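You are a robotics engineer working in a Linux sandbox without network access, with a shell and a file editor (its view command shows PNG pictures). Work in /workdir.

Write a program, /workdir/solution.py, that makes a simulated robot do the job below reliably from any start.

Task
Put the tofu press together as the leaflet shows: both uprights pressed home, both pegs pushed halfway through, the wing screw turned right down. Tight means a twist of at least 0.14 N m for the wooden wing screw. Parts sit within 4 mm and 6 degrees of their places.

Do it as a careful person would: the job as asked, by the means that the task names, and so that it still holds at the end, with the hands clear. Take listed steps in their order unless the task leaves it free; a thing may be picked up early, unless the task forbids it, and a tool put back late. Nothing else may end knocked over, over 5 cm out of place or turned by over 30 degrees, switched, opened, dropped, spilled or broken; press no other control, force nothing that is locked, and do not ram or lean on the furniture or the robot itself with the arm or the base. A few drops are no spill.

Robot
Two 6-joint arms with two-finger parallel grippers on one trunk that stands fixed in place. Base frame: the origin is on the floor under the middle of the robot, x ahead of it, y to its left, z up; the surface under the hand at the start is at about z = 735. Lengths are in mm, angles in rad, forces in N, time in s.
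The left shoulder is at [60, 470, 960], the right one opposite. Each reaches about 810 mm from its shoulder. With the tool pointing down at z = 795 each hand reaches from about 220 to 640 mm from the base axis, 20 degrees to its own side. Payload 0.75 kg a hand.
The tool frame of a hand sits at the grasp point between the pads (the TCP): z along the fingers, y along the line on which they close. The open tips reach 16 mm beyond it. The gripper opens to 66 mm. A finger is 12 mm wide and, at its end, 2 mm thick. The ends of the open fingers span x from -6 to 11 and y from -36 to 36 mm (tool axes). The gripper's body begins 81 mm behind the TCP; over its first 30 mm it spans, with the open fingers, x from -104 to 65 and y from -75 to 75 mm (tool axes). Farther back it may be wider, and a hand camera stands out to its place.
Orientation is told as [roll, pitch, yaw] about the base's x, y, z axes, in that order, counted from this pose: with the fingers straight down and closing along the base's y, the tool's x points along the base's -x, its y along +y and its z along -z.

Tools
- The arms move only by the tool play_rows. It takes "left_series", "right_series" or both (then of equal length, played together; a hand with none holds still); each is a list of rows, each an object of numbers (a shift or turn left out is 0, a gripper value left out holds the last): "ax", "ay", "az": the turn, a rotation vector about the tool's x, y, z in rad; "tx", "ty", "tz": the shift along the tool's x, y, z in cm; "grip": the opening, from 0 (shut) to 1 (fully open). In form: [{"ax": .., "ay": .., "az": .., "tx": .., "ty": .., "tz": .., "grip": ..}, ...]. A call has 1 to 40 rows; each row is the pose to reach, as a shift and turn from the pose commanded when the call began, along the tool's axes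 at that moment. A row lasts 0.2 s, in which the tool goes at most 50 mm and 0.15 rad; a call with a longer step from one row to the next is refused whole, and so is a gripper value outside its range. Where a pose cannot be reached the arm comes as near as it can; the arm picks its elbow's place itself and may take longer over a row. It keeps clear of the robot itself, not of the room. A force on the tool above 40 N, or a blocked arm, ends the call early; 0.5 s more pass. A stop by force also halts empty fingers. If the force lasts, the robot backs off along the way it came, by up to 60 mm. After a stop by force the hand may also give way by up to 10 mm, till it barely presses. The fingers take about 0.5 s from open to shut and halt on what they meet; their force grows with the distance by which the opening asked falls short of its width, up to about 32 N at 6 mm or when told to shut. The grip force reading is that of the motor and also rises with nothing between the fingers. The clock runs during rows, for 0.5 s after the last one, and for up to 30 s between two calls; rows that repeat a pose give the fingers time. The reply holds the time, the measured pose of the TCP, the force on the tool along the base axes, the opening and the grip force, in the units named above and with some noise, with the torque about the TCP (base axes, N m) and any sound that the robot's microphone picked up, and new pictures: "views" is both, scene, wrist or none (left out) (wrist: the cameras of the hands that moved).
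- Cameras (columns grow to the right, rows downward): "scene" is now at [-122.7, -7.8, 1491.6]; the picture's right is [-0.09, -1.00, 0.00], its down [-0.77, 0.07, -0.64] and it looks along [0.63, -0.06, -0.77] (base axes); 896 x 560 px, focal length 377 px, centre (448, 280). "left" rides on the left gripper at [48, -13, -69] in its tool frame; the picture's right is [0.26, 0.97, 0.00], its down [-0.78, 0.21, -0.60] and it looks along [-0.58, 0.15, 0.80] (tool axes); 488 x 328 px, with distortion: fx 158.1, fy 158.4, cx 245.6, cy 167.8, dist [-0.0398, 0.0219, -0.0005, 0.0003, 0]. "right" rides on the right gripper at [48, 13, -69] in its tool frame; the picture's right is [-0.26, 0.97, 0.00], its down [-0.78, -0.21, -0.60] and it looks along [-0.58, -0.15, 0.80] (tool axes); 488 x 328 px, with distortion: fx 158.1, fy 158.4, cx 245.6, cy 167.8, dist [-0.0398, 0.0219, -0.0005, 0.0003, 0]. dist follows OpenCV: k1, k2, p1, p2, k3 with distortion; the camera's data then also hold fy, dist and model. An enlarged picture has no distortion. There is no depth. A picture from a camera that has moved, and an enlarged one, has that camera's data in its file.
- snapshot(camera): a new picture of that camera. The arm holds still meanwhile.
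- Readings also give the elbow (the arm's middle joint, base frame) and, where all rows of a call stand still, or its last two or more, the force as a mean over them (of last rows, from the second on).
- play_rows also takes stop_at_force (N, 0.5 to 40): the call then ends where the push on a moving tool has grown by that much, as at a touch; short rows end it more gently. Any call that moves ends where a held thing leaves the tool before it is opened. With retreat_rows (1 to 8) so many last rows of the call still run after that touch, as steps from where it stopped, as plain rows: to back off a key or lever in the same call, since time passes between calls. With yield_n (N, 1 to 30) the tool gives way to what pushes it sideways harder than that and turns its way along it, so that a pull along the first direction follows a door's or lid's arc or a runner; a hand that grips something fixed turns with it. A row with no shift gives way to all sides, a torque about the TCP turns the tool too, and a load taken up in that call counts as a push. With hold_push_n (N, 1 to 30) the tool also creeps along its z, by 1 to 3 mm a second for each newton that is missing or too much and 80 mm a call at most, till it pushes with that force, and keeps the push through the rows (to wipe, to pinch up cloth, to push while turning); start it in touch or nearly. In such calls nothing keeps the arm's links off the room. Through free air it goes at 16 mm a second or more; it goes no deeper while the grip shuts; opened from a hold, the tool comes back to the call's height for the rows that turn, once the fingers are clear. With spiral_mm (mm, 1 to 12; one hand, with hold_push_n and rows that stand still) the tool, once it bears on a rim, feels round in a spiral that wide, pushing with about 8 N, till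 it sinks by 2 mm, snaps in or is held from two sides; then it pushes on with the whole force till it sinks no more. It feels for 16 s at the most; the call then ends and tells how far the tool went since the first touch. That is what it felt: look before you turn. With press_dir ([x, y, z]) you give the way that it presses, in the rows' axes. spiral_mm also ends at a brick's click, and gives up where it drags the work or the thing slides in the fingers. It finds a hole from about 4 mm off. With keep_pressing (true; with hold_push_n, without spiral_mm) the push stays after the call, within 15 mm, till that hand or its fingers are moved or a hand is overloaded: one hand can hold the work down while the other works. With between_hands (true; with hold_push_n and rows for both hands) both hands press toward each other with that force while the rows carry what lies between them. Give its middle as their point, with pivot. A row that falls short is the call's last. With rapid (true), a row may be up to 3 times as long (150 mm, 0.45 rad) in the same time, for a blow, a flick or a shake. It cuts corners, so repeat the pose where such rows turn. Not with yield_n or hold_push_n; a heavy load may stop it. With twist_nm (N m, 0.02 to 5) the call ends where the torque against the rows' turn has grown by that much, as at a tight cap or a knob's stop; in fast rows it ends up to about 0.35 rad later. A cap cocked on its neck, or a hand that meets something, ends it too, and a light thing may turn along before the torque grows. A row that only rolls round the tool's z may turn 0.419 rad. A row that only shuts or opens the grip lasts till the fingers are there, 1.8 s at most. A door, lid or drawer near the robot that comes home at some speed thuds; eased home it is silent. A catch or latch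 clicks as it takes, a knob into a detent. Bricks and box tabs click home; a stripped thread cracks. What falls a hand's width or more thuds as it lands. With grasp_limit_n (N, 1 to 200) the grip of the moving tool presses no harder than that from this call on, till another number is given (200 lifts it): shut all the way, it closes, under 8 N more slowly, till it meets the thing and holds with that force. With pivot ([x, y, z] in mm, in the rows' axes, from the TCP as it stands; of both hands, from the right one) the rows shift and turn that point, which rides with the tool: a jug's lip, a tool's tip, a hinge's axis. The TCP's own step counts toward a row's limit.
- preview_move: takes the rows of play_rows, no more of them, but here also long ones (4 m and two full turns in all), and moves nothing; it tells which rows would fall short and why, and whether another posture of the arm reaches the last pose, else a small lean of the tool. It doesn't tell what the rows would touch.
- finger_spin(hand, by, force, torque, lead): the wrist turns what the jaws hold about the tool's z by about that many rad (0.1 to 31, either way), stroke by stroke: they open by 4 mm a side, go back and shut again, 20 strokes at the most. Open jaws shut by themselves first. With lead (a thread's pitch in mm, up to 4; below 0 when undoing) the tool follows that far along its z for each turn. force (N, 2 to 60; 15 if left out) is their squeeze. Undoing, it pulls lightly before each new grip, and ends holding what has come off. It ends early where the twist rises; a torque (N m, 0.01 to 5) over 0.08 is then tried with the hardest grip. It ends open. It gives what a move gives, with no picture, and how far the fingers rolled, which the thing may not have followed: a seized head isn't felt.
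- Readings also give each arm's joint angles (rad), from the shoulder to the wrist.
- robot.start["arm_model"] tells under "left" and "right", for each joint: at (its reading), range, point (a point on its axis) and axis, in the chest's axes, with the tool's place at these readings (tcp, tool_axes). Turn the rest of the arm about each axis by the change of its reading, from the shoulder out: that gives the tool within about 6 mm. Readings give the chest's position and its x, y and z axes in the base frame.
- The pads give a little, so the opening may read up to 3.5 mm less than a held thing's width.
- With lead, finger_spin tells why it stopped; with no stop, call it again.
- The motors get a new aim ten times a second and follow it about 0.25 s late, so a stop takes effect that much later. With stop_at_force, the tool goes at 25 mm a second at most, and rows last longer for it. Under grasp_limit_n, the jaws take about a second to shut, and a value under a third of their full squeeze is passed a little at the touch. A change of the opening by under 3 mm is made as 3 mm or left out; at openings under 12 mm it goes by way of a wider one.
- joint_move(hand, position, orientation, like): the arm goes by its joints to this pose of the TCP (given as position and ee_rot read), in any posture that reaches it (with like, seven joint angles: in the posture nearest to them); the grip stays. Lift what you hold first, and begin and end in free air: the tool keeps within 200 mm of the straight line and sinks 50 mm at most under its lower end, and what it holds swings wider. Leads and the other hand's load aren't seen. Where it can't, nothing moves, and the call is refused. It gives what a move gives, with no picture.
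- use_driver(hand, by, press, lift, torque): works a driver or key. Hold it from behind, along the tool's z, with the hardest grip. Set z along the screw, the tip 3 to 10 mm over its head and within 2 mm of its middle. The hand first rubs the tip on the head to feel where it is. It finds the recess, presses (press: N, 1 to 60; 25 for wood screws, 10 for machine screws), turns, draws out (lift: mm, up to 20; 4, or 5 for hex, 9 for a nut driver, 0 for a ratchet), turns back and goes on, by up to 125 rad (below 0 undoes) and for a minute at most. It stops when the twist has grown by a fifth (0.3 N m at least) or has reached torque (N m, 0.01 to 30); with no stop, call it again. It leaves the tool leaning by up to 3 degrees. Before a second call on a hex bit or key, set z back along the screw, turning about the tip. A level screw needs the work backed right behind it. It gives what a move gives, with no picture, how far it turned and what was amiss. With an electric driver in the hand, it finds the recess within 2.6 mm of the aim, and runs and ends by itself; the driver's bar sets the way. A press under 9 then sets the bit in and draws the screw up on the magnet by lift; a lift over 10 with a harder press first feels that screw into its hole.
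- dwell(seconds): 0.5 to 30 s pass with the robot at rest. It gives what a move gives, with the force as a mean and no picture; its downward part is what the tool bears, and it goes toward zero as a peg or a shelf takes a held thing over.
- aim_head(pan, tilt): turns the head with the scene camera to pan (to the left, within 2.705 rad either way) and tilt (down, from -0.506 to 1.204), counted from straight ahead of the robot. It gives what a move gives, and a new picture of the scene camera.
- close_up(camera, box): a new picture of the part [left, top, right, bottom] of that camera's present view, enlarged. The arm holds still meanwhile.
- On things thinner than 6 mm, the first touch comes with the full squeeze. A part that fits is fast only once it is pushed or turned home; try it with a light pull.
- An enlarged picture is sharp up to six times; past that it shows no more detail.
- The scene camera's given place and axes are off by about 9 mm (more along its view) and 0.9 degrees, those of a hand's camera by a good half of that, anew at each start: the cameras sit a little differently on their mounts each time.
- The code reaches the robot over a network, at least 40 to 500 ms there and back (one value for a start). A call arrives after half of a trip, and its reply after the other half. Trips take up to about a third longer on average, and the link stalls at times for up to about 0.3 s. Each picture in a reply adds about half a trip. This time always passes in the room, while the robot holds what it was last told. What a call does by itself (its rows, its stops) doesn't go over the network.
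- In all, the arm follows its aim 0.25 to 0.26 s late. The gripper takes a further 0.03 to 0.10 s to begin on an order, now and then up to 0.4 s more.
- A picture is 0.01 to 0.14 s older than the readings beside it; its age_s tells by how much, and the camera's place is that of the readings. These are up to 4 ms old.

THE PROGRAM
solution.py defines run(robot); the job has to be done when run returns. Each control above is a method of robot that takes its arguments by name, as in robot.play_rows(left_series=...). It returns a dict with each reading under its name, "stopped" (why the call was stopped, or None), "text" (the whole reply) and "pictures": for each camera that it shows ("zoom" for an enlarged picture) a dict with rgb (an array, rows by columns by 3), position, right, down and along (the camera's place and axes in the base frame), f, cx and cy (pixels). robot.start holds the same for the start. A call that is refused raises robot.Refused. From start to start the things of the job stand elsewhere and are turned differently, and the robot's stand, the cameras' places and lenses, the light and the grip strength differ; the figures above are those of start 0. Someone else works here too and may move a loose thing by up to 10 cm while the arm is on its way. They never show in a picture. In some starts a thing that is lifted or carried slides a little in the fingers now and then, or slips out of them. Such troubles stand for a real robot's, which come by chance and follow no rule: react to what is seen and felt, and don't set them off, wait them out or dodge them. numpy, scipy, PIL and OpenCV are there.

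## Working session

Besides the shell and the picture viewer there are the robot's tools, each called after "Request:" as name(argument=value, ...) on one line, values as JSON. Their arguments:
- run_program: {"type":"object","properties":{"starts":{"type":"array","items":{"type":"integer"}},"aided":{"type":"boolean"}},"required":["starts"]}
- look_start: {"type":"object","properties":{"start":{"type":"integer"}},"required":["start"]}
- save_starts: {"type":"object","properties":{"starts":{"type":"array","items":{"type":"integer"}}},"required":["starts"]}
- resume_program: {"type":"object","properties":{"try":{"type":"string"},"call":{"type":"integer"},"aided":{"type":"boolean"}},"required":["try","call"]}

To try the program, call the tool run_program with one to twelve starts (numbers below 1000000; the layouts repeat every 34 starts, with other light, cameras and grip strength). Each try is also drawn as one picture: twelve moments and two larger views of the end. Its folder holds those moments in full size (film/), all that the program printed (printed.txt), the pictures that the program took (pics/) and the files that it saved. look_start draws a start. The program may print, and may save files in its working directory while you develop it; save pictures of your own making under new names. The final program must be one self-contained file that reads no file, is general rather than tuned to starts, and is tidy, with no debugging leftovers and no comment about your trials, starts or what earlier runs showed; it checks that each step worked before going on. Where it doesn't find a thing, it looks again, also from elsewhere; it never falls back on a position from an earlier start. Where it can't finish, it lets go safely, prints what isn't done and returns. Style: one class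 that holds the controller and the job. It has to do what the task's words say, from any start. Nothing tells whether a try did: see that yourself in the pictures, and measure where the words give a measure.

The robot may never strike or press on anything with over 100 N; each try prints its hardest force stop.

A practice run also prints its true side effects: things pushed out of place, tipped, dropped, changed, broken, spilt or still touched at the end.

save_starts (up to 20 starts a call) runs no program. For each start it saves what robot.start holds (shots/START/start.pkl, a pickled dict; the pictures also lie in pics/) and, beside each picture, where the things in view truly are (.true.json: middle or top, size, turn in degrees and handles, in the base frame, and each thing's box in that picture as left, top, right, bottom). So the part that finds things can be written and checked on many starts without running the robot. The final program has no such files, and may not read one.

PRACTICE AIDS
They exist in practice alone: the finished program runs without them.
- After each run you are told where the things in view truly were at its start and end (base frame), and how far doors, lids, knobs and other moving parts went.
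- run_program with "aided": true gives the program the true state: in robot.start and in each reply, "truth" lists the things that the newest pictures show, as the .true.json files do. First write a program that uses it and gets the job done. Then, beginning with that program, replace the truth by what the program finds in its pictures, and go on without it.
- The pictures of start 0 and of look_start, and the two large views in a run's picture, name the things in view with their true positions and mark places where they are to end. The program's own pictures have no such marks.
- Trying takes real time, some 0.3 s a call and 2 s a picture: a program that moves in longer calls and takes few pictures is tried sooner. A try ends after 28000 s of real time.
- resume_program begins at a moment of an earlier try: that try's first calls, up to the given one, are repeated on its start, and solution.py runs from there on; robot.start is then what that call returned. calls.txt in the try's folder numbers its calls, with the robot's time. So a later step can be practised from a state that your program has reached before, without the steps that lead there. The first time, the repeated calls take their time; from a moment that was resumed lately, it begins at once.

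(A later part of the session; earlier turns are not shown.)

Request:
run_program(starts=[109,114,105,117])

```text
start 109: the program ran to its end; ended at 632 s after 350 calls; force stops 0; side effects: none; picture: runs/028_start109/film.png
truly, at the start (base frame, mm): long mould side middle [675.0, 270.0, 780.0], turned -90.0 degrees; short mould side middle [560.0, 270.0, 777.0], turned -90.0 degrees; locking peg middle [435.0, -230.0, 761.0], turned -90.0 degrees; long mould side middle [620.0, 270.0, 780.0], turned -90.0 degrees; short mould side middle [505.0, 270.0, 777.0], turned -90.0 degrees; locking peg middle [435.0, -285.0, 761.0], turned -90.0 degrees; pressing plate middle [564.0, -246.0, 766.0], turned 103.0 degrees; press beam middle [668.0, -335.0, 759.0], turned -90.0 degrees; press upright middle [419.0, 421.0, 760.0], turned 90.0 degrees; press upright middle [374.0, 207.0, 760.0], turned 166.0 degrees; wooden wing screw middle [590.0, -386.0, 762.0], turned 90.0 degrees; tofu press board middle [540.0, -30.0, 753.0], turned -90.0 degrees; tofu press base middle [590.0, -30.0, 759.0], turned -90.0 degrees
truly, at the end (base frame, mm): long mould side middle [541.0, -32.0, 798.0], turned -90.0 degrees; short mould side middle [592.0, -95.0, 801.0], turned -179.0 degrees; locking peg middle [435.0, -230.0, 761.0], turned -90.0 degrees; long mould side middle [641.0, -29.0, 798.0], turned -89.0 degrees; short mould side middle [590.0, 35.0, 801.0], turned 2.0 degrees; locking peg middle [435.0, -285.0, 761.0], turned -90.0 degrees; pressing plate middle [538.0, -302.0, 766.0], turned 99.0 degrees; pressure block middle [503.0, -542.0, 757.0], turned 177.0 degrees; press beam middle [668.0, -335.0, 759.0], turned -90.0 degrees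; press upright middle [419.0, 422.0, 760.0], turned 90.0 degrees; press upright middle [374.0, 207.0, 760.0], turned 167.0 degrees; wooden wing screw middle [590.0, -386.0, 762.0], turned 90.0 degrees; nine-dot tile middle [298.0, 660.0, 740.0], turned 0.0 degrees; seven-dot tile middle [328.0, 660.0, 740.0], turned 0.0 degrees; eight-dot tile middle [267.0, 660.0, 740.0], turned 0.0 degrees; six-dot tile middle [358.0, 660.0, 740.0], turned -1.0 degrees
ol 0.4/0.1 | plate 0.1/0.1 0.60
  settle 283 x3 False tol 1.0 miss 3.5
  look 290 all 0.90 base 0.98 0.0/0.0 | tool 0.8/0.2 | plate 0.7/0.4 0.56
 TAMP plate: out 0.2 lag 8.1 aside 3.9 askew 7.1
  look 294 all 0.91 base 0.97 0.1/0.0 | tool 0.4/0.0 | plate 0.1/0.2 0.58
  look 304 all 0.91 base 0.98 0.0/0.0 | tool 0.3/0.1 | plate 0.7/0.5 0.64
plate: the plate does not sit in its place
== ck 304 trouble t=551.6 real=1134
  best_match 308 base 0.94
  plan plate left cost inf direct True w21.6 pad [0. 0. 9.] tilt 84 (0.1s)
plate: no plate is in sight that could be taken
== ck 308 trouble t=559.8 real=1150
  best_match 310 base 0.94
  plan plate left cost inf direct True w21.6 pad [0. 0. 9.] tilt 84 (0.1s)
plate: no plate is in sight that could be taken
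== ck 310 trouble t=559.8 real=1157
  best_match 312 base 0.94
  look 315 all 0.86 base 0.86 0.6/0.1 | tool 0.9/0.2
  look 322 all 0.82 base 0.75 0.1/0.1 | tool 0.4/0.3
  plan plate left cost inf direct True w21.6 pad [0. 0. 9.] tilt 84 (0.1s)
plate: no plate is in sight that could be taken
== ck 326 trouble t=593.2 real=1215
  best_match 328 base 0.94
  plan plate left cost inf direct True w21.6 pad [0. 0. 9.] tilt 84 (0.1s)
plate: no plate is in sight that could be taken
== ck 328 trouble t=593.2 real=1220
  best_match 330 base 0.94
  plan plate left cost inf direct True w21.6 pad [0. 0. 9.] tilt 84 (0.1s)
plate: no plate is in sight that could be taken
== ck 330 trouble t=593.2 real=1228
  best_match 332 base 0.94
  plan plate left cost inf direct True w21.6 pad [0. 0. 9.] tilt 84 (0.1s)
plate: no plate is in sight that could be taken
== ck 332 trouble t=593.2 real=1236
  best_match 334 base 0.94
  look 337 all 0.87 base 0.88 0.4/0.1 | tool 0.7/0.2
  look 344 all 0.84 base 0.78 0.3/0.1 | tool 0.6/0.3
  plan plate left cost inf direct True w21.6 pad [0. 0. 9.] tilt 84 (0.1s)
plate: no plate is in sight that could be taken
== ck 348 trouble t=631.2 real=1294
  best_match 350 base 0.94
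  plan plate left cost inf direct True w21.6 pad [0. 0. 9.] tilt 84 (0.1s)
plate: no plate is in sight that could be taken
the plate could not be fitted
Not done: plate, block, left upright, right upright, beam, left peg, right peg, wing screw
 END far long side: out -0.6 lag -0.4 aside 0.7 askew 0.4
 END near long side: out -0.7 lag -0.5 aside 1.3 askew 0.4
 END left short side: out -0.1 lag 0.1 aside 1.2 askew 0.2
 END right short side: out -0.5 lag -0.2 aside 0.6 askew 0.4
base [602.9  -7.3 771. ] 1.8 t=631.2 calls 350 real=1299

start 114: the program ran to its end; ended at 2567 s after 1456 calls; force stops 0; side effects: none; picture: runs/028_start114/film.png
truly, at the start (base frame, mm): long mould side middle [675.0, 320.0, 780.0], turned -90.0 degrees; short mould side middle [560.0, 320.0, 777.0], turned -90.0 degrees; locking peg middle [435.0, -180.0, 761.0], turned -90.0 degrees; long mould side middle [620.0, 320.0, 780.0], turned -90.0 degrees; short mould side middle [505.0, 320.0, 777.0], turned -90.0 degrees; locking peg middle [435.0, -235.0, 761.0], turned -90.0 degrees; pressing plate middle [555.0, -225.0, 766.0], turned -90.0 degrees; pressure block middle [383.0, -385.0, 775.0], turned 150.0 degrees; press beam middle [675.0, -379.0, 759.0], turned -100.0 degrees; press upright middle [423.0, 456.0, 760.0], turned 94.0 degrees; press upright middle [445.0, 322.0, 818.0], turned -81.0 degrees; wooden wing screw middle [459.0, -303.0, 762.0], turned -75.0 degrees; tofu press board middle [540.0, 20.0, 753.0], turned -90.0 degrees; tofu press base middle [590.0, 20.0, 759.0], turned -90.0 degrees
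truly, at the end (base frame, mm): long mould side middle [645.0, 14.0, 798.0], turned -90.0 degrees; short mould side middle [595.0, 79.0, 801.0], turned 0.0 degrees; locking peg middle [596.0, 122.0, 876.0], turned 90.0 degrees; long mould side middle [544.0, 14.0, 798.0], turned -90.0 degrees; short mould side middle [594.0, -52.0, 801.0], turned 0.0 degrees; locking peg middle [593.0, -94.0, 876.0], turned -90.0 degrees; pressing plate middle [593.0, 12.0, 790.0], turned -90.0 degrees; pressure block middle [593.0, 12.0, 809.0], turned -90.0 degrees; press beam middle [595.0, 14.0, 859.0], turned -91.0 degrees; press upright middle [594.0, -94.0, 824.0], turned 90.0 degrees; press upright middle [595.0, 122.0, 824.0], turned -90.0 degrees; wooden wing screw middle [595.0, 14.0, 877.0], turned 8.0 degrees; nine-dot tile middle [298.0, 710.0, 740.0], turned 0.0 degrees; seven-dot tile middle [328.0, 710.0, 740.0], turned 0.0 degrees; eight-dot tile middle [267.0, 710.0, 740.0], turned 0.0 degrees; six-dot tile middle [359.0, 710.0, 740.0], turned -1.0 degrees
.73 base 0.67 0.2/0.0 | tool 0.5/0.1
  best_match 1417 wing screw 0.78
  look 1420 all 0.86 base 0.92 0.2/0.1 | wing screw 0.5/0.7 0.77 | beam 0.2/0.1 0.86
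== ck 1420 wind t=2521.1 real=4981
wing screw: the wing screw is out of reach
== ck 1420 trouble t=2521.1 real=4981
  best_match 1422 base 0.89
  best_match 1423 wing screw 0.82
  look 1424 all 0.88 base 0.92 0.4/0.1 | wing screw 0.4/1.0 0.77 | beam 0.6/0.1 0.94
== ck 1424 wind t=2521.1 real=4994
wing screw: the wing screw is out of reach
== ck 1424 trouble t=2521.1 real=4994
  best_match 1426 base 0.90
  best_match 1427 wing screw 0.80
  look 1428 all 0.89 base 0.94 0.4/0.1 | wing screw 0.2/0.6 0.78 | beam 0.2/0.0 0.97
== ck 1428 wind t=2521.1 real=5007
wing screw: the wing screw is out of reach
== ck 1428 trouble t=2521.1 real=5007
  best_match 1430 base 0.91
  best_match 1431 wing screw 0.84
  look 1432 all 0.88 base 0.91 0.4/0.1 | wing screw 0.1/0.7 0.79 | beam 0.1/0.0 0.97
== ck 1432 wind t=2521.1 real=5021
wing screw: the wing screw is out of reach
== ck 1432 trouble t=2521.1 real=5021
  best_match 1434 base 0.91
  best_match 1435 wing screw 0.84
  look 1438 all 0.76 base 0.78 0.7/0.2 | tool 0.8/0.2
  best_match 1441 wing screw 0.82
  look 1446 all 0.71 base 0.62 0.1/0.0 | tool 0.3/0.1
  best_match 1449 wing screw 0.83
  look 1452 all 0.88 base 0.93 0.2/0.1 | wing screw 0.2/0.3 0.79 | beam 0.0/0.0 0.97
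== ck 1452 wind t=2563.4 real=5092
wing screw: the wing screw is out of reach
== ck 1452 trouble t=2563.4 real=5092
  best_match 1454 base 0.90
  best_match 1455 wing screw 0.83
  look 1456 all 0.89 base 0.94 0.4/0.1 | wing screw 0.1/0.6 0.77 | beam 0.0/0.0 0.97
== ck 1456 wind t=2563.4 real=5106
wing screw: the wing screw is out of reach
the wing screw could not be fitted
Not done: wing screw
 END far long side: out -0.8 lag -0.7 aside 0.8 askew 0.7
 END near long side: out -1.1 lag -0.6 aside 0.7 askew 0.5
 END left short side: out -0.4 lag -0.1 aside 1.2 askew 0.4
 END right short side: out -0.8 lag -0.4 aside 0.6 askew 0.4
 END plate: out -0.8 lag -0.6 aside 2.3 askew 0.1
 END block: out -0.6 lag -0.3 aside 0.9 askew 0.8
 END left upright: out -0.1 lag -0.0 aside 0.3 askew 0.1
 END right upright: out -0.6 lag -0.6 aside 0.2 askew 0.3
 END beam: out -0.1 lag 0.0 aside 0.5 askew 0.5
 END left peg: out -0.2 lag -0.2 aside 0.7 askew 0.5
 END right peg: out 0.3 lag 0.3 aside 0.6 askew 0.1
 END wing screw: out 4.4 lag 4.4 aside 0.0 askew 0.1
base [591.    5.5 771.3] -0.2 t=2563.4 calls 1456 real=5106

start 105: the program ran to its end; ended at 1556 s after 859 calls; force stops 0; side effects: none; picture: runs/028_start105/film.png
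truly, at the start (base frame, mm): long mould side middle [625.0, 220.0, 780.0], turned -90.0 degrees; short mould side middle [510.0, 220.0, 777.0], turned -90.0 degrees; locking peg middle [385.0, -280.0, 761.0], turned -90.0 degrees; long mould side middle [570.0, 220.0, 780.0], turned -90.0 degrees; short mould side middle [455.0, 220.0, 777.0], turned -90.0 degrees; locking peg middle [385.0, -335.0, 761.0], turned -90.0 degrees; pressing plate middle [505.0, -325.0, 766.0], turned -90.0 degrees; pressure block middle [468.0, -587.0, 757.0], turned -178.0 degrees; press beam middle [618.0, -385.0, 759.0], turned -90.0 degrees; press upright middle [294.0, 339.0, 751.0], turned 180.0 degrees; press upright middle [340.0, 231.0, 760.0], turned 118.0 degrees; wooden wing screw middle [344.0, -427.0, 762.0], turned 78.0 degrees; tofu press board middle [490.0, -80.0, 753.0], turned -90.0 degrees; tofu press base middle [540.0, -80.0, 759.0], turned -90.0 degrees
truly, at the end (base frame, mm): long mould side middle [488.0, -74.0, 798.0], turned -93.0 degrees; short mould side middle [535.0, -142.0, 801.0], turned 177.0 degrees; locking peg middle [540.0, 31.0, 876.0], turned -18.0 degrees; long mould side middle [589.0, -79.0, 798.0], turned -93.0 degrees; short mould side middle [542.0, -12.0, 801.0], turned -3.0 degrees; locking peg middle [540.0, -185.0, 876.0], turned -92.0 degrees; pressing plate middle [539.0, -78.0, 790.0], turned -93.0 degrees; pressure block middle [539.0, -78.0, 809.0], turned -161.0 degrees; press beam middle [539.0, -76.0, 859.0], turned -93.0 degrees; press upright middle [545.0, 31.0, 824.0], turned 87.0 degrees; press upright middle [533.0, -184.0, 824.0], turned 87.0 degrees; wooden wing screw middle [539.0, -76.0, 873.0], turned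 87.0 degrees; six-dot tile middle [308.0, 610.0, 740.0], turned -1.0 degrees; seven-dot tile middle [278.0, 610.0, 740.0], turned 0.0 degrees; five-dot tile middle [339.0, 610.0, 740.0], turned 0.0 degrees; nine-dot tile middle [248.0, 610.0, 740.0], turned 0.0 degrees
.1/6.4 0.74
  grasp 827 right w54.0 gap 52.8 F33.1 tilt 40
  stroke 828 9 halted False out 0.7 head 56 base 0.1 Tz 0.10 gap 52.8
  look 830 all 0.81 base 0.93 0.1/0.3 | tool 0.3/0.1 | wing screw 0.1/0.2 0.61
  stroke 831 9 halted False out 0.7 head 48 base -0.1 Tz 0.07 gap 52.8
  look 833 all 0.80 base 0.96 0.2/0.0 | tool 0.6/0.1 | wing screw 0.1/0.7 0.55
  stroke 834 9 halted False out 0.7 head 39 base -0.2 Tz -0.01 gap 52.8
  look 836 all 0.80 base 0.95 0.1/0.1 | tool 0.4/0.1 | wing screw 0.3/0.6 0.76
  stroke 837 12 halted False out 0.8 head 27 base -0.1 Tz 0.14 gap 52.8
  look 839 all 0.80 base 0.94 0.2/0.0 | tool 0.2/0.1 | wing screw 0.2/0.3 0.75
  stroke 840 11 halted False out 0.8 head 16 base -0.1 Tz 0.30 gap 52.8
  look 842 all 0.79 base 0.95 0.1/0.0 | tool 0.5/0.1 | wing screw 0.1/0.1 0.70
  stroke 843 9 halted False out 0.8 head 8 base -0.1 Tz 0.38 gap 52.8
  look 845 all 0.78 base 0.94 0.2/0.1 | tool 0.1/0.3 | wing screw 0.1/0.1 0.70
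  stroke 846 9 halted False out 0.8 head 0 base -0.0 Tz 0.80 gap 52.8
  look 848 all 0.75 base 0.95 0.1/0.0 | tool 0.2/0.1 | wing screw 0.1/0.3 0.72
  stroke 849 9 halted False out 0.8 head -6 base -0.0 Tz 1.15 gap 53.2
  look 851 all 0.75 base 0.95 5.7/3.9 | tool 0.3/0.1 | wing screw 0.1/0.8 0.57
  look 855 all 0.83 base 0.98 0.0/0.0 | tool 0.1/0.1 | wing screw 0.1/5.6 0.85 | beam 0.3/0.2 0.94
 DONE wing screw: out 0.8 lag 0.8 aside 0.2 askew 0.2
== ck 855  t=1545.2 real=3277
  look 859 all 0.92 base 0.92 0.0/0.0 | long side 0.1/0.0 0.18 | long side 0.2/0.3 0.98 | short side 0.3/0.2 0.92 | short side 0.7/0.5 0.90 | plate 0.7/0.5 0.99 | block 0.2/0.1 0.93 | upright 0.2/0.1 0.92 | upright 0.1/0.1 0.89 | beam 0.2/0.3 0.98 | peg 1.7/0.6 0.87 | peg 0.4/1.3 0.66 | wing screw 0.3/0.5 0.89
The tofu press is put together.
 END far long side: out -0.7 lag -0.6 aside 0.5 askew 0.4
 END near long side: out -0.5 lag -0.3 aside 0.9 askew 0.3
 END left short side: out -0.0 lag 0.4 aside 0.5 askew 0.5
 END right short side: out -0.5 lag -0.1 aside 0.6 askew 0.5
 END plate: out -0.5 lag -0.3 aside 1.7 askew 0.3
 END block: out -2.0 lag -1.8 aside 0.6 askew 0.5
 END left upright: out -0.3 lag -0.2 aside 1.0 askew 0.7
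 END right upright: out 0.0 lag 0.1 aside 0.3 askew 0.7
 END beam: out 0.1 lag 0.9 aside 0.7 askew 0.6
 END left peg: out 2.2 lag 2.2 aside 0.8 askew 0.7
 END right peg: out -1.9 lag -1.8 aside 0.6 askew 1.5
 END wing screw: out 0.6 lag 0.6 aside 0.1 askew 0.2
base [546.6 -92.7 771.1] -4.0 t=1556.2 calls 859 real=3295

start 117: the program ran to its end; ended at 1672 s after 828 calls; force stops 0; side effects: none; picture: runs/028_start117/film.png
truly, at the start (base frame, mm): long mould side middle [525.0, 270.0, 780.0], turned -90.0 degrees; short mould side middle [410.0, 270.0, 777.0], turned -90.0 degrees; locking peg middle [285.0, -230.0, 761.0], turned -90.0 degrees; long mould side middle [470.0, 270.0, 780.0], turned -90.0 degrees; short mould side middle [355.0, 270.0, 777.0], turned -90.0 degrees; locking peg middle [285.0, -285.0, 761.0], turned -90.0 degrees; pressing plate middle [405.0, -275.0, 766.0], turned -90.0 degrees; pressure block middle [248.0, -425.0, 775.0], turned -95.0 degrees; press beam middle [518.0, -335.0, 759.0], turned -90.0 degrees; press upright middle [420.0, 373.0, 760.0], turned 101.0 degrees; press upright middle [299.0, 272.0, 818.0], turned -5.0 degrees; wooden wing screw middle [278.0, -346.0, 762.0], turned 21.0 degrees; tofu press base middle [440.0, -30.0, 759.0], turned -90.0 degrees; tofu press board middle [390.0, -30.0, 753.0], turned -90.0 degrees; tofu press leaflet middle [688.0, -23.0, 868.0], turned -93.0 degrees; tea cloth middle [663.0, 405.0, 754.0], its own corners [[698.0, 460.0, 736.0], [685.0, 341.0, 736.0], [649.0, 419.0, 776.0], [651.0, 517.0, 736.0]], 24% lying open
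truly, at the end (base frame, mm): long mould side middle [385.0, -23.0, 798.0], turned -94.0 degrees; short mould side middle [440.0, 38.0, 801.0], turned -4.0 degrees; locking peg middle [441.0, 81.0, 876.0], turned 86.0 degrees; long mould side middle [485.0, -31.0, 798.0], turned -94.0 degrees; short mould side middle [430.0, -93.0, 801.0], turned 176.0 degrees; locking peg middle [428.0, -134.0, 876.0], turned 86.0 degrees; pressing plate middle [434.0, -28.0, 790.0], turned 86.0 degrees; pressure block middle [435.0, -28.0, 809.0], turned 73.0 degrees; press beam middle [436.0, -26.0, 859.0], turned -95.0 degrees; press upright middle [428.0, -134.0, 824.0], turned 86.0 degrees; press upright middle [444.0, 81.0, 824.0], turned 85.0 degrees; wooden wing screw middle [436.0, -26.0, 873.0], turned 101.0 degrees; four-dot tile middle [300.0, 660.0, 740.0], turned -1.0 degrees; one-bamboo tile middle [270.0, 660.0, 740.0], turned 0.0 degrees; four-bamboo tile middle [331.0, 660.0, 740.0], turned -1.0 degrees; five-dot tile middle [239.0, 660.0, 740.0], turned 0.0 degrees
.7
  grasp 796 right w54.0 gap 52.9 F32.9 tilt 30
  stroke 797 9 halted False out 0.0 head 63 base 0.2 Tz 0.08 gap 52.9
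  look 799 all 0.87 base 0.91 0.1/0.0 | tool 0.2/0.3 | wing screw 0.1/0.1 0.63
  stroke 800 9 halted False out -0.1 head 54 base 0.1 Tz 0.00 gap 52.9
  look 802 all 0.87 base 0.89 0.1/0.0 | tool 0.3/0.1 | wing screw 0.1/0.1 0.62
  stroke 803 9 halted False out -0.2 head 45 base 0.1 Tz 0.02 gap 52.9
  look 805 all 0.85 base 0.94 0.1/0.0 | tool 0.6/0.1 | wing screw 0.1/0.2 0.60
  stroke 806 9 halted False out -0.4 head 37 base 0.1 Tz 0.14 gap 52.9
  look 808 all 0.85 base 0.96 0.1/0.0 | tool 0.2/0.1 | wing screw 0.2/0.9 0.67
  stroke 809 9 halted False out -0.5 head 30 base 0.2 Tz 0.22 gap 52.9
  look 811 all 0.83 base 0.96 0.1/0.0 | tool 0.4/0.3 | wing screw 0.0/0.9 0.62
  stroke 812 9 halted False out -0.6 head 23 base 0.2 Tz 0.33 gap 52.9
  look 814 all 0.83 base 0.96 0.2/0.0 | tool 0.2/0.3 | wing screw 0.1/1.0 0.65
  stroke 815 9 halted False out -0.7 head 17 base 0.2 Tz 0.89 gap 53.1
  look 817 all 0.82 base 0.97 0.6/0.3 | tool 0.1/0.1 | wing screw 0.0/0.1 0.60
  stroke 818 9 halted False out -0.7 head 11 base -0.1 Tz 1.04 gap 53.3
  look 820 all 0.79 base 0.93 5.3/3.7 | tool 0.4/0.1 | wing screw 0.2/0.5 0.58
  look 824 all 0.87 base 0.97 0.2/0.0 | tool 0.6/0.1 | wing screw 0.2/2.3 0.86 | beam 0.3/0.4 0.97
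 DONE wing screw: out -0.5 lag -0.5 aside 0.4 askew 0.3
== ck 824  t=1659.1 real=3366
  look 828 all 0.93 base 0.93 0.0/0.0 | long side 0.0/0.0 0.00 | long side 0.2/0.1 0.97 | short side 0.4/0.3 0.89 | short side 0.2/0.4 0.86 | plate 0.1/0.0 1.00 | block 0.1/0.1 0.95 | upright 0.4/0.2 0.93 | upright 0.1/0.2 0.94 | beam 0.3/0.1 0.98 | peg 1.1/1.5 0.90 | peg 1.2/0.3 0.92 | wing screw 0.2/0.8 0.86
The tofu press is put together.
 END far long side: out -0.9 lag -0.9 aside 0.8 askew 0.3
 END near long side: out -1.1 lag -0.6 aside 0.6 askew 0.5
 END left short side: out -0.6 lag -0.6 aside 0.8 askew 0.1
 END right short side: out -0.8 lag -0.8 aside 0.4 askew 0.2
 END plate: out -0.4 lag -0.1 aside 1.9 askew 0.3
 END block: out -0.5 lag -0.2 aside 0.5 askew 0.6
 END left upright: out -1.1 lag -1.0 aside 1.2 askew 0.6
 END right upright: out -0.3 lag -0.3 aside 0.4 askew 0.2
 END beam: out -0.4 lag -0.1 aside 0.6 askew 0.6
 END left peg: out 0.1 lag 0.2 aside 0.9 askew 0.6
 END right peg: out -0.9 lag -0.9 aside 0.6 askew 0.1
 END wing screw: out -0.6 lag -0.6 aside 0.5 askew 0.2
base [450.1 -36.6 771.4] -3.8 t=1671.7 calls 828 real=3387
```

```bash
cd /workdir; sed -n 1,175p runs/028_start109/printed.txt | cut -c1-170 | awk '/## plate/{f=1} f' | head -70; sed -n 1,16p runs/028_start109/printed.txt | cut -c1-150
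```

```text
## plate
  plan plate right cost 9.5 direct True w21.6 pad [0. 0. 9.] tilt 40 (0.2s)
  look 257 all 0.85 base 0.97 0.2/0.0 | tool 1.3/0.1 | plate 30.7/11.7 0.53
plate: the plate is not where it was
== ck 257 trouble t=477.1 real=994
  best_match 261 base 0.93
  forget plate
  best_match 262 plate 0.76
  look 263 all 0.94 base 0.97 0.2/0.0 | plate 0.3/0.2 0.80
 TAMP plate: out -1.6 lag 3.4 aside 4.2 askew 5.1
  look 267 all 0.91 base 0.98 0.1/0.0 | tool 0.9/0.1 | plate 0.6/2.3 0.57
  settle 270 x3 True tol 1.0 miss 1.0
  look 276 all 0.91 base 0.98 0.0/0.0 | tool 0.5/0.2 | plate 0.7/0.5 0.58
 TAMP plate: out -0.6 lag 6.7 aside 4.0 askew 6.9
  look 280 all 0.91 base 0.98 0.0/0.0 | tool 0.4/0.1 | plate 0.1/0.1 0.60
  settle 283 x3 False tol 1.0 miss 3.5
  look 290 all 0.90 base 0.98 0.0/0.0 | tool 0.8/0.2 | plate 0.7/0.4 0.56
 TAMP plate: out 0.2 lag 8.1 aside 3.9 askew 7.1
  look 294 all 0.91 base 0.97 0.1/0.0 | tool 0.4/0.0 | plate 0.1/0.2 0.58
  look 304 all 0.91 base 0.98 0.0/0.0 | tool 0.3/0.1 | plate 0.7/0.5 0.64
plate: the plate does not sit in its place
== ck 304 trouble t=551.6 real=1134
  best_match 308 base 0.94
  plan plate left cost inf direct True w21.6 pad [0. 0. 9.] tilt 84 (0.1s)
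plate: no plate is in sight that could be taken
== ck 308 trouble t=559.8 real=1150
  best_match 310 base 0.94
  plan plate left cost inf direct True w21.6 pad [0. 0. 9.] tilt 84 (0.1s)
plate: no plate is in sight that could be taken
== ck 310 trouble t=559.8 real=1157
  best_match 312 base 0.94
  look 315 all 0.86 base 0.86 0.6/0.1 | tool 0.9/0.2
  look 322 all 0.82 base 0.75 0.1/0.1 | tool 0.4/0.3
  plan plate left cost inf direct True w21.6 pad [0. 0. 9.] tilt 84 (0.1s)
plate: no plate is in sight that could be taken
== ck 326 trouble t=593.2 real=1215
  best_match 328 base 0.94
  plan plate left cost inf direct True w21.6 pad [0. 0. 9.] tilt 84 (0.1s)
plate: no plate is in sight that could be taken
== ck 328 trouble t=593.2 real=1220
  best_match 330 base 0.94
  plan plate left cost inf direct True w21.6 pad [0. 0. 9.] tilt 84 (0.1s)
plate: no plate is in sight that could be taken
== ck 330 trouble t=593.2 real=1228
  best_match 332 base 0.94
  plan plate left cost inf direct True w21.6 pad [0. 0. 9.] tilt 84 (0.1s)
plate: no plate is in sight that could be taken
== ck 332 trouble t=593.2 real=1236
  best_match 334 base 0.94
  look 337 all 0.87 base 0.88 0.4/0.1 | tool 0.7/0.2
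  look 344 all 0.84 base 0.78 0.3/0.1 | tool 0.6/0.3
  plan plate left cost inf direct True w21.6 pad [0. 0. 9.] tilt 84 (0.1s)
plate: no plate is in sight that could be taken
== ck 348 trouble t=631.2 real=1294
  best_match 350 base 0.94
  plan plate left cost inf direct True w21.6 pad [0. 0. 9.] tilt 84 (0.1s)
plate: no plate is in sight that could be taken
the plate could not be fitted
Not done: plate, block, left upright, right upright, beam, left peg, right peg, wing screw
 END far long side: out -0.6 lag -0.4 aside 0.7 askew 0.4
 END near long side: out -0.7 lag -0.5 aside 1.3 askew 0.4
 END left short side: out -0.1 lag 0.1 aside 1.2 askew 0.2
 END right short side: out -0.5 lag -0.2 aside 0.6 askew 0.4
base [602.9  -7.3 771. ] 1.8 t=631.2 calls 350 real=1299
  find 7 beam [ 686.1 -310.8  759. ] [-0.  0.  1.] 0.71
  find 8 plate [ 580.5 -224.   765.8] [-0. -0.  1.] 0.90
  find 9 upright [422.1 441.1 759.7] [ 0.8 -0.5  0.2] 0.91
  find 10 upright [380.8 225.6 760. ] [-0.9  0.5 -0. ] 0.91
  find 11 block [ 526.3 -521.5  756.2] [-0. -1. -0.] 0.94
  find 12 wing screw [ 607.7 -363.2  762.3] [ 1.   0.  -0.2] 0.75
  look 17 all 0.82 base 0.81 0.2/0.1 | tool 27.6/1.8
  look 19 all 0.84 base 0.84 0.1/0.0 | tool 0.2/0.4
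  look 21 all 0.82 base 0.81 0.1/0.0 | tool 0.8/0.5
  look 28 all 0.85 base 0.84 0.1/0.0 | tool 25.0/5.6
  look 30 all 0.87 base 0.87 0.1/0.0 | tool 0.9/0.4
  look 32 all 0.86 base 0.86 0.0/0.0 | tool 0.9/0.8
  base [602.4  -7.4 771. ] [-1.6 -0.  -0.1  1.9  1.5 -2.1] [ 0.8  0.4 -0.5  0.3 -0.4  6.1]
== ck 34 prepared t=97.2 real=156
## far long side
  plan long side left cost 14.1 direct False w10.0 pad [ 0.  0. 21.] tilt 40 (0.1s)
```

```bash
cd /workdir; grep -v "look\|^  find\|END" runs/028_start114/printed.txt | cut -c1-150 | head -190
```

```text
  base [586.5  11.2 771. ] [ 0.3 -0.1 -0.1  1.1 -0.8 -1.1] [ 0.3  0.1  0.1 -2.1  1.1  2.7]
== ck 34 prepared t=92.5 real=147
## far long side
  plan long side left cost 10.8 direct True w14.6 pad [-4.  77.7 27. ] tilt 50 (0.0s)
  plan long side left cost 10.3 direct True w14.6 pad [-4.  77.7 27. ] tilt 40 (0.0s)
  settle 40 x2 False tol 2.0 miss 2.2
  grasp 44 left w14.6 gap 13.4 F26.1 tilt 40
== ck 47 fetched t=109.1 real=185
  settle 52 x2 False tol 0.5 miss 2.3
  settle 61 x7 False tol 0.5 miss 2.9
  feed 69 10.1/1.8 8.2/1.2 7.2/1.0 5.6/1.0 6.3/1.1 1.9/0.4 2.8/1.2 0.8/0.2 1.4/1.0 F [ 0.3 -0.7  3.3]
 held far long side: out 1.0 lag 1.3 aside 0.9 askew 0.4
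 DONE far long side: out -0.2 lag 0.3 aside 1.2 askew 0.7
== ck 75  t=146.7 real=267
## near long side
  plan long side left cost 3.8 direct True w10.0 pad [ 0. 25. 21.] tilt 40 (0.0s)
  settle 86 x4 True tol 1.0 miss 0.2
  grasp 87 left w10.0 gap 9.1 F26.2 tilt 40
== ck 90 fetched t=167.8 real=310
  settle 95 x2 False tol 0.5 miss 2.0
  settle 104 x7 False tol 0.5 miss 2.2
  feed 110 7.3/0.8 5.6/0.7 5.5/0.9 4.7/1.1 3.4/1.0 1.5/0.6 -0.3/0.9 F [-12.5   6.9   3.7]
 held near long side: out -0.4 lag -0.3 aside 0.5 askew 0.6
 DONE near long side: out -0.5 lag -0.5 aside 0.2 askew 0.4
== ck 116  t=202.5 real=389
## left short side
  plan short side left cost 2.5 direct True w10.0 pad [  0.   0. -18.] tilt 40 (0.1s)
  plan short side left cost 2.7 direct True w10.0 pad [  0.   0. -18.] tilt 40 (0.1s)
  grasp 127 left w10.0 gap 9.0 F27.0 tilt 40
== ck 130 fetched t=223.7 real=430
  settle 135 x2 False tol 0.5 miss 3.1
  settle 144 x7 False tol 0.5 miss 0.7
  feed 147 63.0/0.5 56.9/1.2 56.1/0.1 52.6/0.7 F [ 9.  -8.9 -0.6]
  feed 157 52.4/1.1 42.8/0.7 33.9/0.9 32.9/0.9 28.8/0.3 27.2/0.4 25.5/0.4 24.4/0.7 22.7/0.5 F [0.6 0.1 3. ]
  feed 164 22.4/0.7 13.4/0.8 4.8/0.7 3.3/0.6 2.1/1.0 0.4/1.1 F [ 2.4 -1.6  3.7]
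 held left short side: out 0.3 lag 0.4 aside 1.1 askew 0.2
 DONE left short side: out -0.4 lag -0.1 aside 0.6 askew 0.4
== ck 170  t=274.8 real=558
## right short side
  plan short side left cost 10.9 direct False w10.0 pad [  0.  16. -18.] tilt 40 (1.9s)
  settle 181 x4 False tol 1.0 miss 2.0
  grasp 182 left w10.0 gap 9.0 F25.8 tilt 40
  meet cost 10.5 w10.0 pad [  0. -14. -23.] at [430.1 -53.3 858.2] (0.4s)
  settle 201 x4 True tol 1.0 miss 0.8
  grasp 202 right w10.0 gap 9.0 F25.5 tilt 45
== ck 206 fetched t=341.1 real=691
  settle 211 x2 False tol 0.5 miss 4.8
  settle 220 x7 False tol 0.5 miss 3.1
  feed 224 65.8/1.0 61.0/0.8 56.9/0.8 54.4/0.6 51.6/0.8 F [1.5 2.4 3.3]
  feed 233 51.4/0.9 39.8/0.6 33.5/0.7 31.4/0.7 29.3/0.4 27.0/0.7 24.6/0.5 22.3/0.6 F [-7.2 -7.8  2.9]
  feed 240 22.1/0.4 12.1/0.5 4.5/0.4 2.2/0.7 0.9/0.4 0.6/0.3 F [-5.8 -5.2  4.7]
 held right short side: out 0.3 lag 0.5 aside 0.3 askew 0.4
 DONE right short side: out -0.8 lag -0.4 aside 0.6 askew 0.4
== ck 246  t=392.7 real=815
## plate
  plan plate right cost 13.3 direct True w21.6 pad [0. 0. 9.] tilt 40 (0.2s)
  grasp 257 right w21.6 gap 20.9 F25.8 tilt 40
== ck 260 fetched t=413.1 real=846
  settle 265 x2 False tol 1.0 miss 6.5
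  feed 274 65.9/0.4 64.8/0.9 61.0/0.6 57.6/0.5 54.4/0.6 50.6/1.0 F [-14.8 -12.7   0.6]
  feed 285 51.0/0.7 46.2/1.2 39.3/1.8 28.2/0.5 25.2/1.6 25.4/2.1 25.7/2.5 23.8/1.3 22.4/0.5 18.4/1.1 F [-10.5  -8.9   2.4]
 held plate: out 17.6 lag 18.3 aside 1.4 askew 0.6
plate: the plate is not where it should be
== ck 291 trouble t=451.5 real=938
  best_match 295 base 0.92
  forget upright
  best_match 296 plate 0.86
 TAMP plate: out 13.3 lag 25.3 aside 4.4 askew 13.4
  settle 305 x3 False tol 1.0 miss 1.4
 TAMP plate: out 10.7 lag 22.9 aside 3.7 askew 12.1
  settle 322 x3 False tol 1.0 miss 2.0
 TAMP plate: out 10.3 lag 21.7 aside 3.2 askew 11.2
plate: the plate does not sit in its place
== ck 346 trouble t=538.4 real=1116
  best_match 350 base 0.92
  plan plate left cost inf direct True w21.6 pad [0. 0. 9.] tilt 80 (0.1s)
plate: no plate is in sight that could be taken
== ck 350 trouble t=546.0 real=1130
  best_match 352 base 0.92
  plan plate left cost inf direct True w21.6 pad [0. 0. 9.] tilt 80 (0.1s)
plate: no plate is in sight that could be taken
== ck 352 trouble t=546.0 real=1135
  best_match 354 base 0.92
  plan plate left cost inf direct True w21.6 pad [0. 0. 9.] tilt 80 (0.1s)
plate: no plate is in sight that could be taken
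== ck 368 trouble t=574.7 real=1182
  best_match 370 base 0.92
  plan plate left cost inf direct True w21.6 pad [0. 0. 9.] tilt 80 (0.1s)
plate: no plate is in sight that could be taken
== ck 370 trouble t=574.7 real=1186
  best_match 372 base 0.91
  plan plate left cost inf direct True w21.6 pad [0. 0. 9.] tilt 80 (0.1s)
plate: no plate is in sight that could be taken
== ck 372 trouble t=574.7 real=1193
  best_match 374 base 0.92
  plan plate left cost inf direct True w21.6 pad [0. 0. 9.] tilt 80 (0.1s)
plate: no plate is in sight that could be taken
== ck 374 trouble t=574.7 real=1200
  best_match 376 base 0.92
  forget plate
  best_match 382 plate 0.98
  best_match 390 plate 0.98
 DONE plate: out -0.5 lag 0.7 aside 2.2 askew 1.3
== ck 393  t=609.4 real=1262
## block
  plan block right cost 5.6 direct True w44.0 pad [ 0.  0. 15.] tilt 40 (0.3s)
  grasp 403 right w44.0 gap 42.7 F26.2 tilt 39
== ck 406 fetched t=628.5 real=1299
  settle 411 x2 False tol 0.8 miss 2.6
  settle 417 x4 True tol 0.8 miss 3.6
  feed 424 56.5/0.3 54.1/0.4 52.0/0.5 50.9/0.4 47.4/0.2 45.6/0.5 45.6/0.9 41.0/0.3 F [7.9 6.7 1.3]
  feed 432 40.9/0.5 30.7/1.4 29.8/0.8 26.2/0.6 23.5/0.2 22.1/0.3 22.1/0.3 F [-1.4 -2.   2.5]
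  feed 438 21.9/0.6 16.7/1.5 9.5/0.8 0.8/1.9 -0.5/1.6 F [-16.4 -14.    4. ]
 held block: out -0.0 lag 0.3 aside 1.4 askew 0.8
 DONE block: out -0.6 lag -0.3 aside 0.9 askew 0.8
== ck 444  t=678.2 real=1418
## left upright
  plan upright left cost 3.7 direct True w32.0 pad [ 0.  0. -6.] tilt 40 (0.0s)
  plan upright left cost 2.3 direct True w18.0 pad [ 0.  0. 38.] tilt 70 (0.1s)
  settle 452 x2 False tol 2.0 miss 2.6
  settle 457 x3 True tol 1.0 miss 0.8
  grasp 458 left w18.0 gap 17.1 F26.0 tilt 70
== ck 461 fetched t=709.2 real=1476
  settle 466 x2 False tol 0.5 miss 1.4
  settle 475 x7 False tol 0.5 miss 0.9
  feed 481 20.6/0.5 17.0/0.8 16.8/0.8 16.6/1.6 16.6/1.7 12.6/1.0 11.2/1.0 F [-6.8  6.1  3. ]
  feed 486 11.2/0.8 4.5/0.8 2.1/0.5 1.7/0.7 F [-5.2  5.6  5.7]
   SOUND 491 heard: snap
 held left upright: out -0.1 lag -0.1 aside 0.8 askew 0.2
 DONE left upright: out -0.2 lag -0.1 aside 0.4 askew 0.2
== ck 495  t=753.6 real=1590
## right upright
  plan upright left cost 8.8 direct False w32.0 pad [ 0.  0. -6.] tilt 0 (0.2s)
  grasp 504 left w32.0 gap 31.1 F26.0 tilt 0
  meet cost 9.0 w18.0 pad [ 0.  0. 38.] at [410.4  14.8 847.7] (0.3s)
  grasp 521 right w18.0 gap 17.1 F25.7 tilt 85
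== ck 525 fetched t=814.5 real=1735
  settle 531 x2 False tol 0.5 miss 1.5
  settle 540 x7 False tol 0.5 miss 2.1
  feed 542 20.0/1.5 16.2/1.0 10.6/1.2 F [-5.2 -5.9  3.9]
  feed 546 10.5/1.2 0.9/1.4 0.5/0.4 F [-8.7 -9.4  7.1]
   SOUND 551 heard: snap
 held right upright: out -1.1 lag -1.0 aside 0.7 askew 0.5
 DONE right upright: out -0.6 lag -0.5 aside 0.5 askew 0.9
== ck 555  t=860.9 real=1854
## beam
  plan beam right cost 12.7 direct True w44.0 pad [ 0. 75.  2.] tilt 50 (0.0s)
  settle 562 x2 False tol 2.0 miss 3.0
  settle 567 x3 True tol 1.0 miss 0.3
  grasp 568 right w44.0 gap 44.5 F25.3 tilt 51
== ck 571 fetched t=887.2 real=1908
  settle 576 x2 False tol 0.7 miss 3.2
  settle 585 x7 False tol 0.7 miss 3.7
  feed 588 48.7/1.2 47.4/0.4 46.9/0.5 41.4/1.4 F [6.1 1.9 0.1]
  feed 596 40.9/0.9 30.1/1.0 17.1/0.8 5.4/1.1 4.7/0.8 0.7/0.3 -0.3/0.2 F [-0.9 -0.6  3. ]
 held beam: out -0.2 lag 0.6 aside 0.1 askew 0.5
 DONE beam: out -0.2 lag 0.5 aside 0.3 askew 0.5
== ck 602  t=932.0 real=2036
## left peg
  plan peg right cost 8.8 direct False w8.0 pad [0. 0. 9.] tilt 10 (5.4s)
  plan peg right cost 8.9 direct False w8.0 pad [0. 0. 9.] tilt 10 (3.7s)
  grasp 613 right w8.0 gap 7.4 F25.6 tilt 11
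  meet cost 9.2 w8.0 pad [  0.   0. -34.] at [445.7  64.3 857.5] (3.2s)
  grasp 628 left w8.0 gap 7.4 F25.7 tilt 77
== ck 632 fetched t=998.2 real=2183
  settle 638 x2 False tol 0.6 miss 0.9
  settle 647 x7 False tol 0.6 miss 1.1
  feed 651 54.8/1.0 52.0/1.6 49.3/1.1 45.8/0.6 45.3/0.3 F [-4.9  5.9  3.9]
  feed 659 45.6/0.2 35.6/0.4 25.7/0.2 15.5/0.3 5.4/0.4 3.3/0.1 0.3/0.6 F [-6.   5.2  4.5]
 held left peg: out 0.7 lag 0.7 aside 0.4 askew 0.1
 DONE left peg: out -0.2 lag -0.2 aside 0.7 askew 0.5
== ck 666  t=1057.8 real=2288
## right peg
  plan peg right cost 10.5 direct True w8.0 pad [ 0.  0. -9.] tilt 10 (3.6s)
  settle 677 x4 False tol 1.0 miss 2.1
  grasp 678 right w8.0 gap 7.4 F25.8 tilt 10
== ck 681 fetched t=1081.9 real=2315
  settle 686 x2 False tol 0.6 miss 1.9
  settle 695 x7 False tol 0.6 miss 1.6
  feed 699 54.5/1.4 50.6/1.2 48.2/0.8 46.2/1.3 43.8/0.8 F [-13.4  -7.3  -0.2]
  feed 704 43.9/0.7 32.1/0.7 28.3/1.3 25.9/1.1 F [-14.8  -8.2   0.8]
 held right peg: out 25.6 lag 25.7 aside 1.1 askew 0.4
 PUSH right peg: out 27.0 lag 27.0 aside 0.6 askew 0.6
  grasp 721 right w8.0 gap 7.4 F25.3 tilt 76
 held right peg: out 0.6 lag 0.7 aside 0.7 askew 0.6
 PUSH right peg: out -2.7 lag -2.7 aside 0.6 askew 0.4
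  settle 740 x4 True tol 1.0 miss 0.7
  grasp 741 right w8.0 gap 7.4 F26.1 tilt 70
 held right peg: out 0.3 lag 0.4 aside 0.9 askew 0.7
 DONE right peg: out 0.3 lag 0.3 aside 0.6 askew 0.1
```

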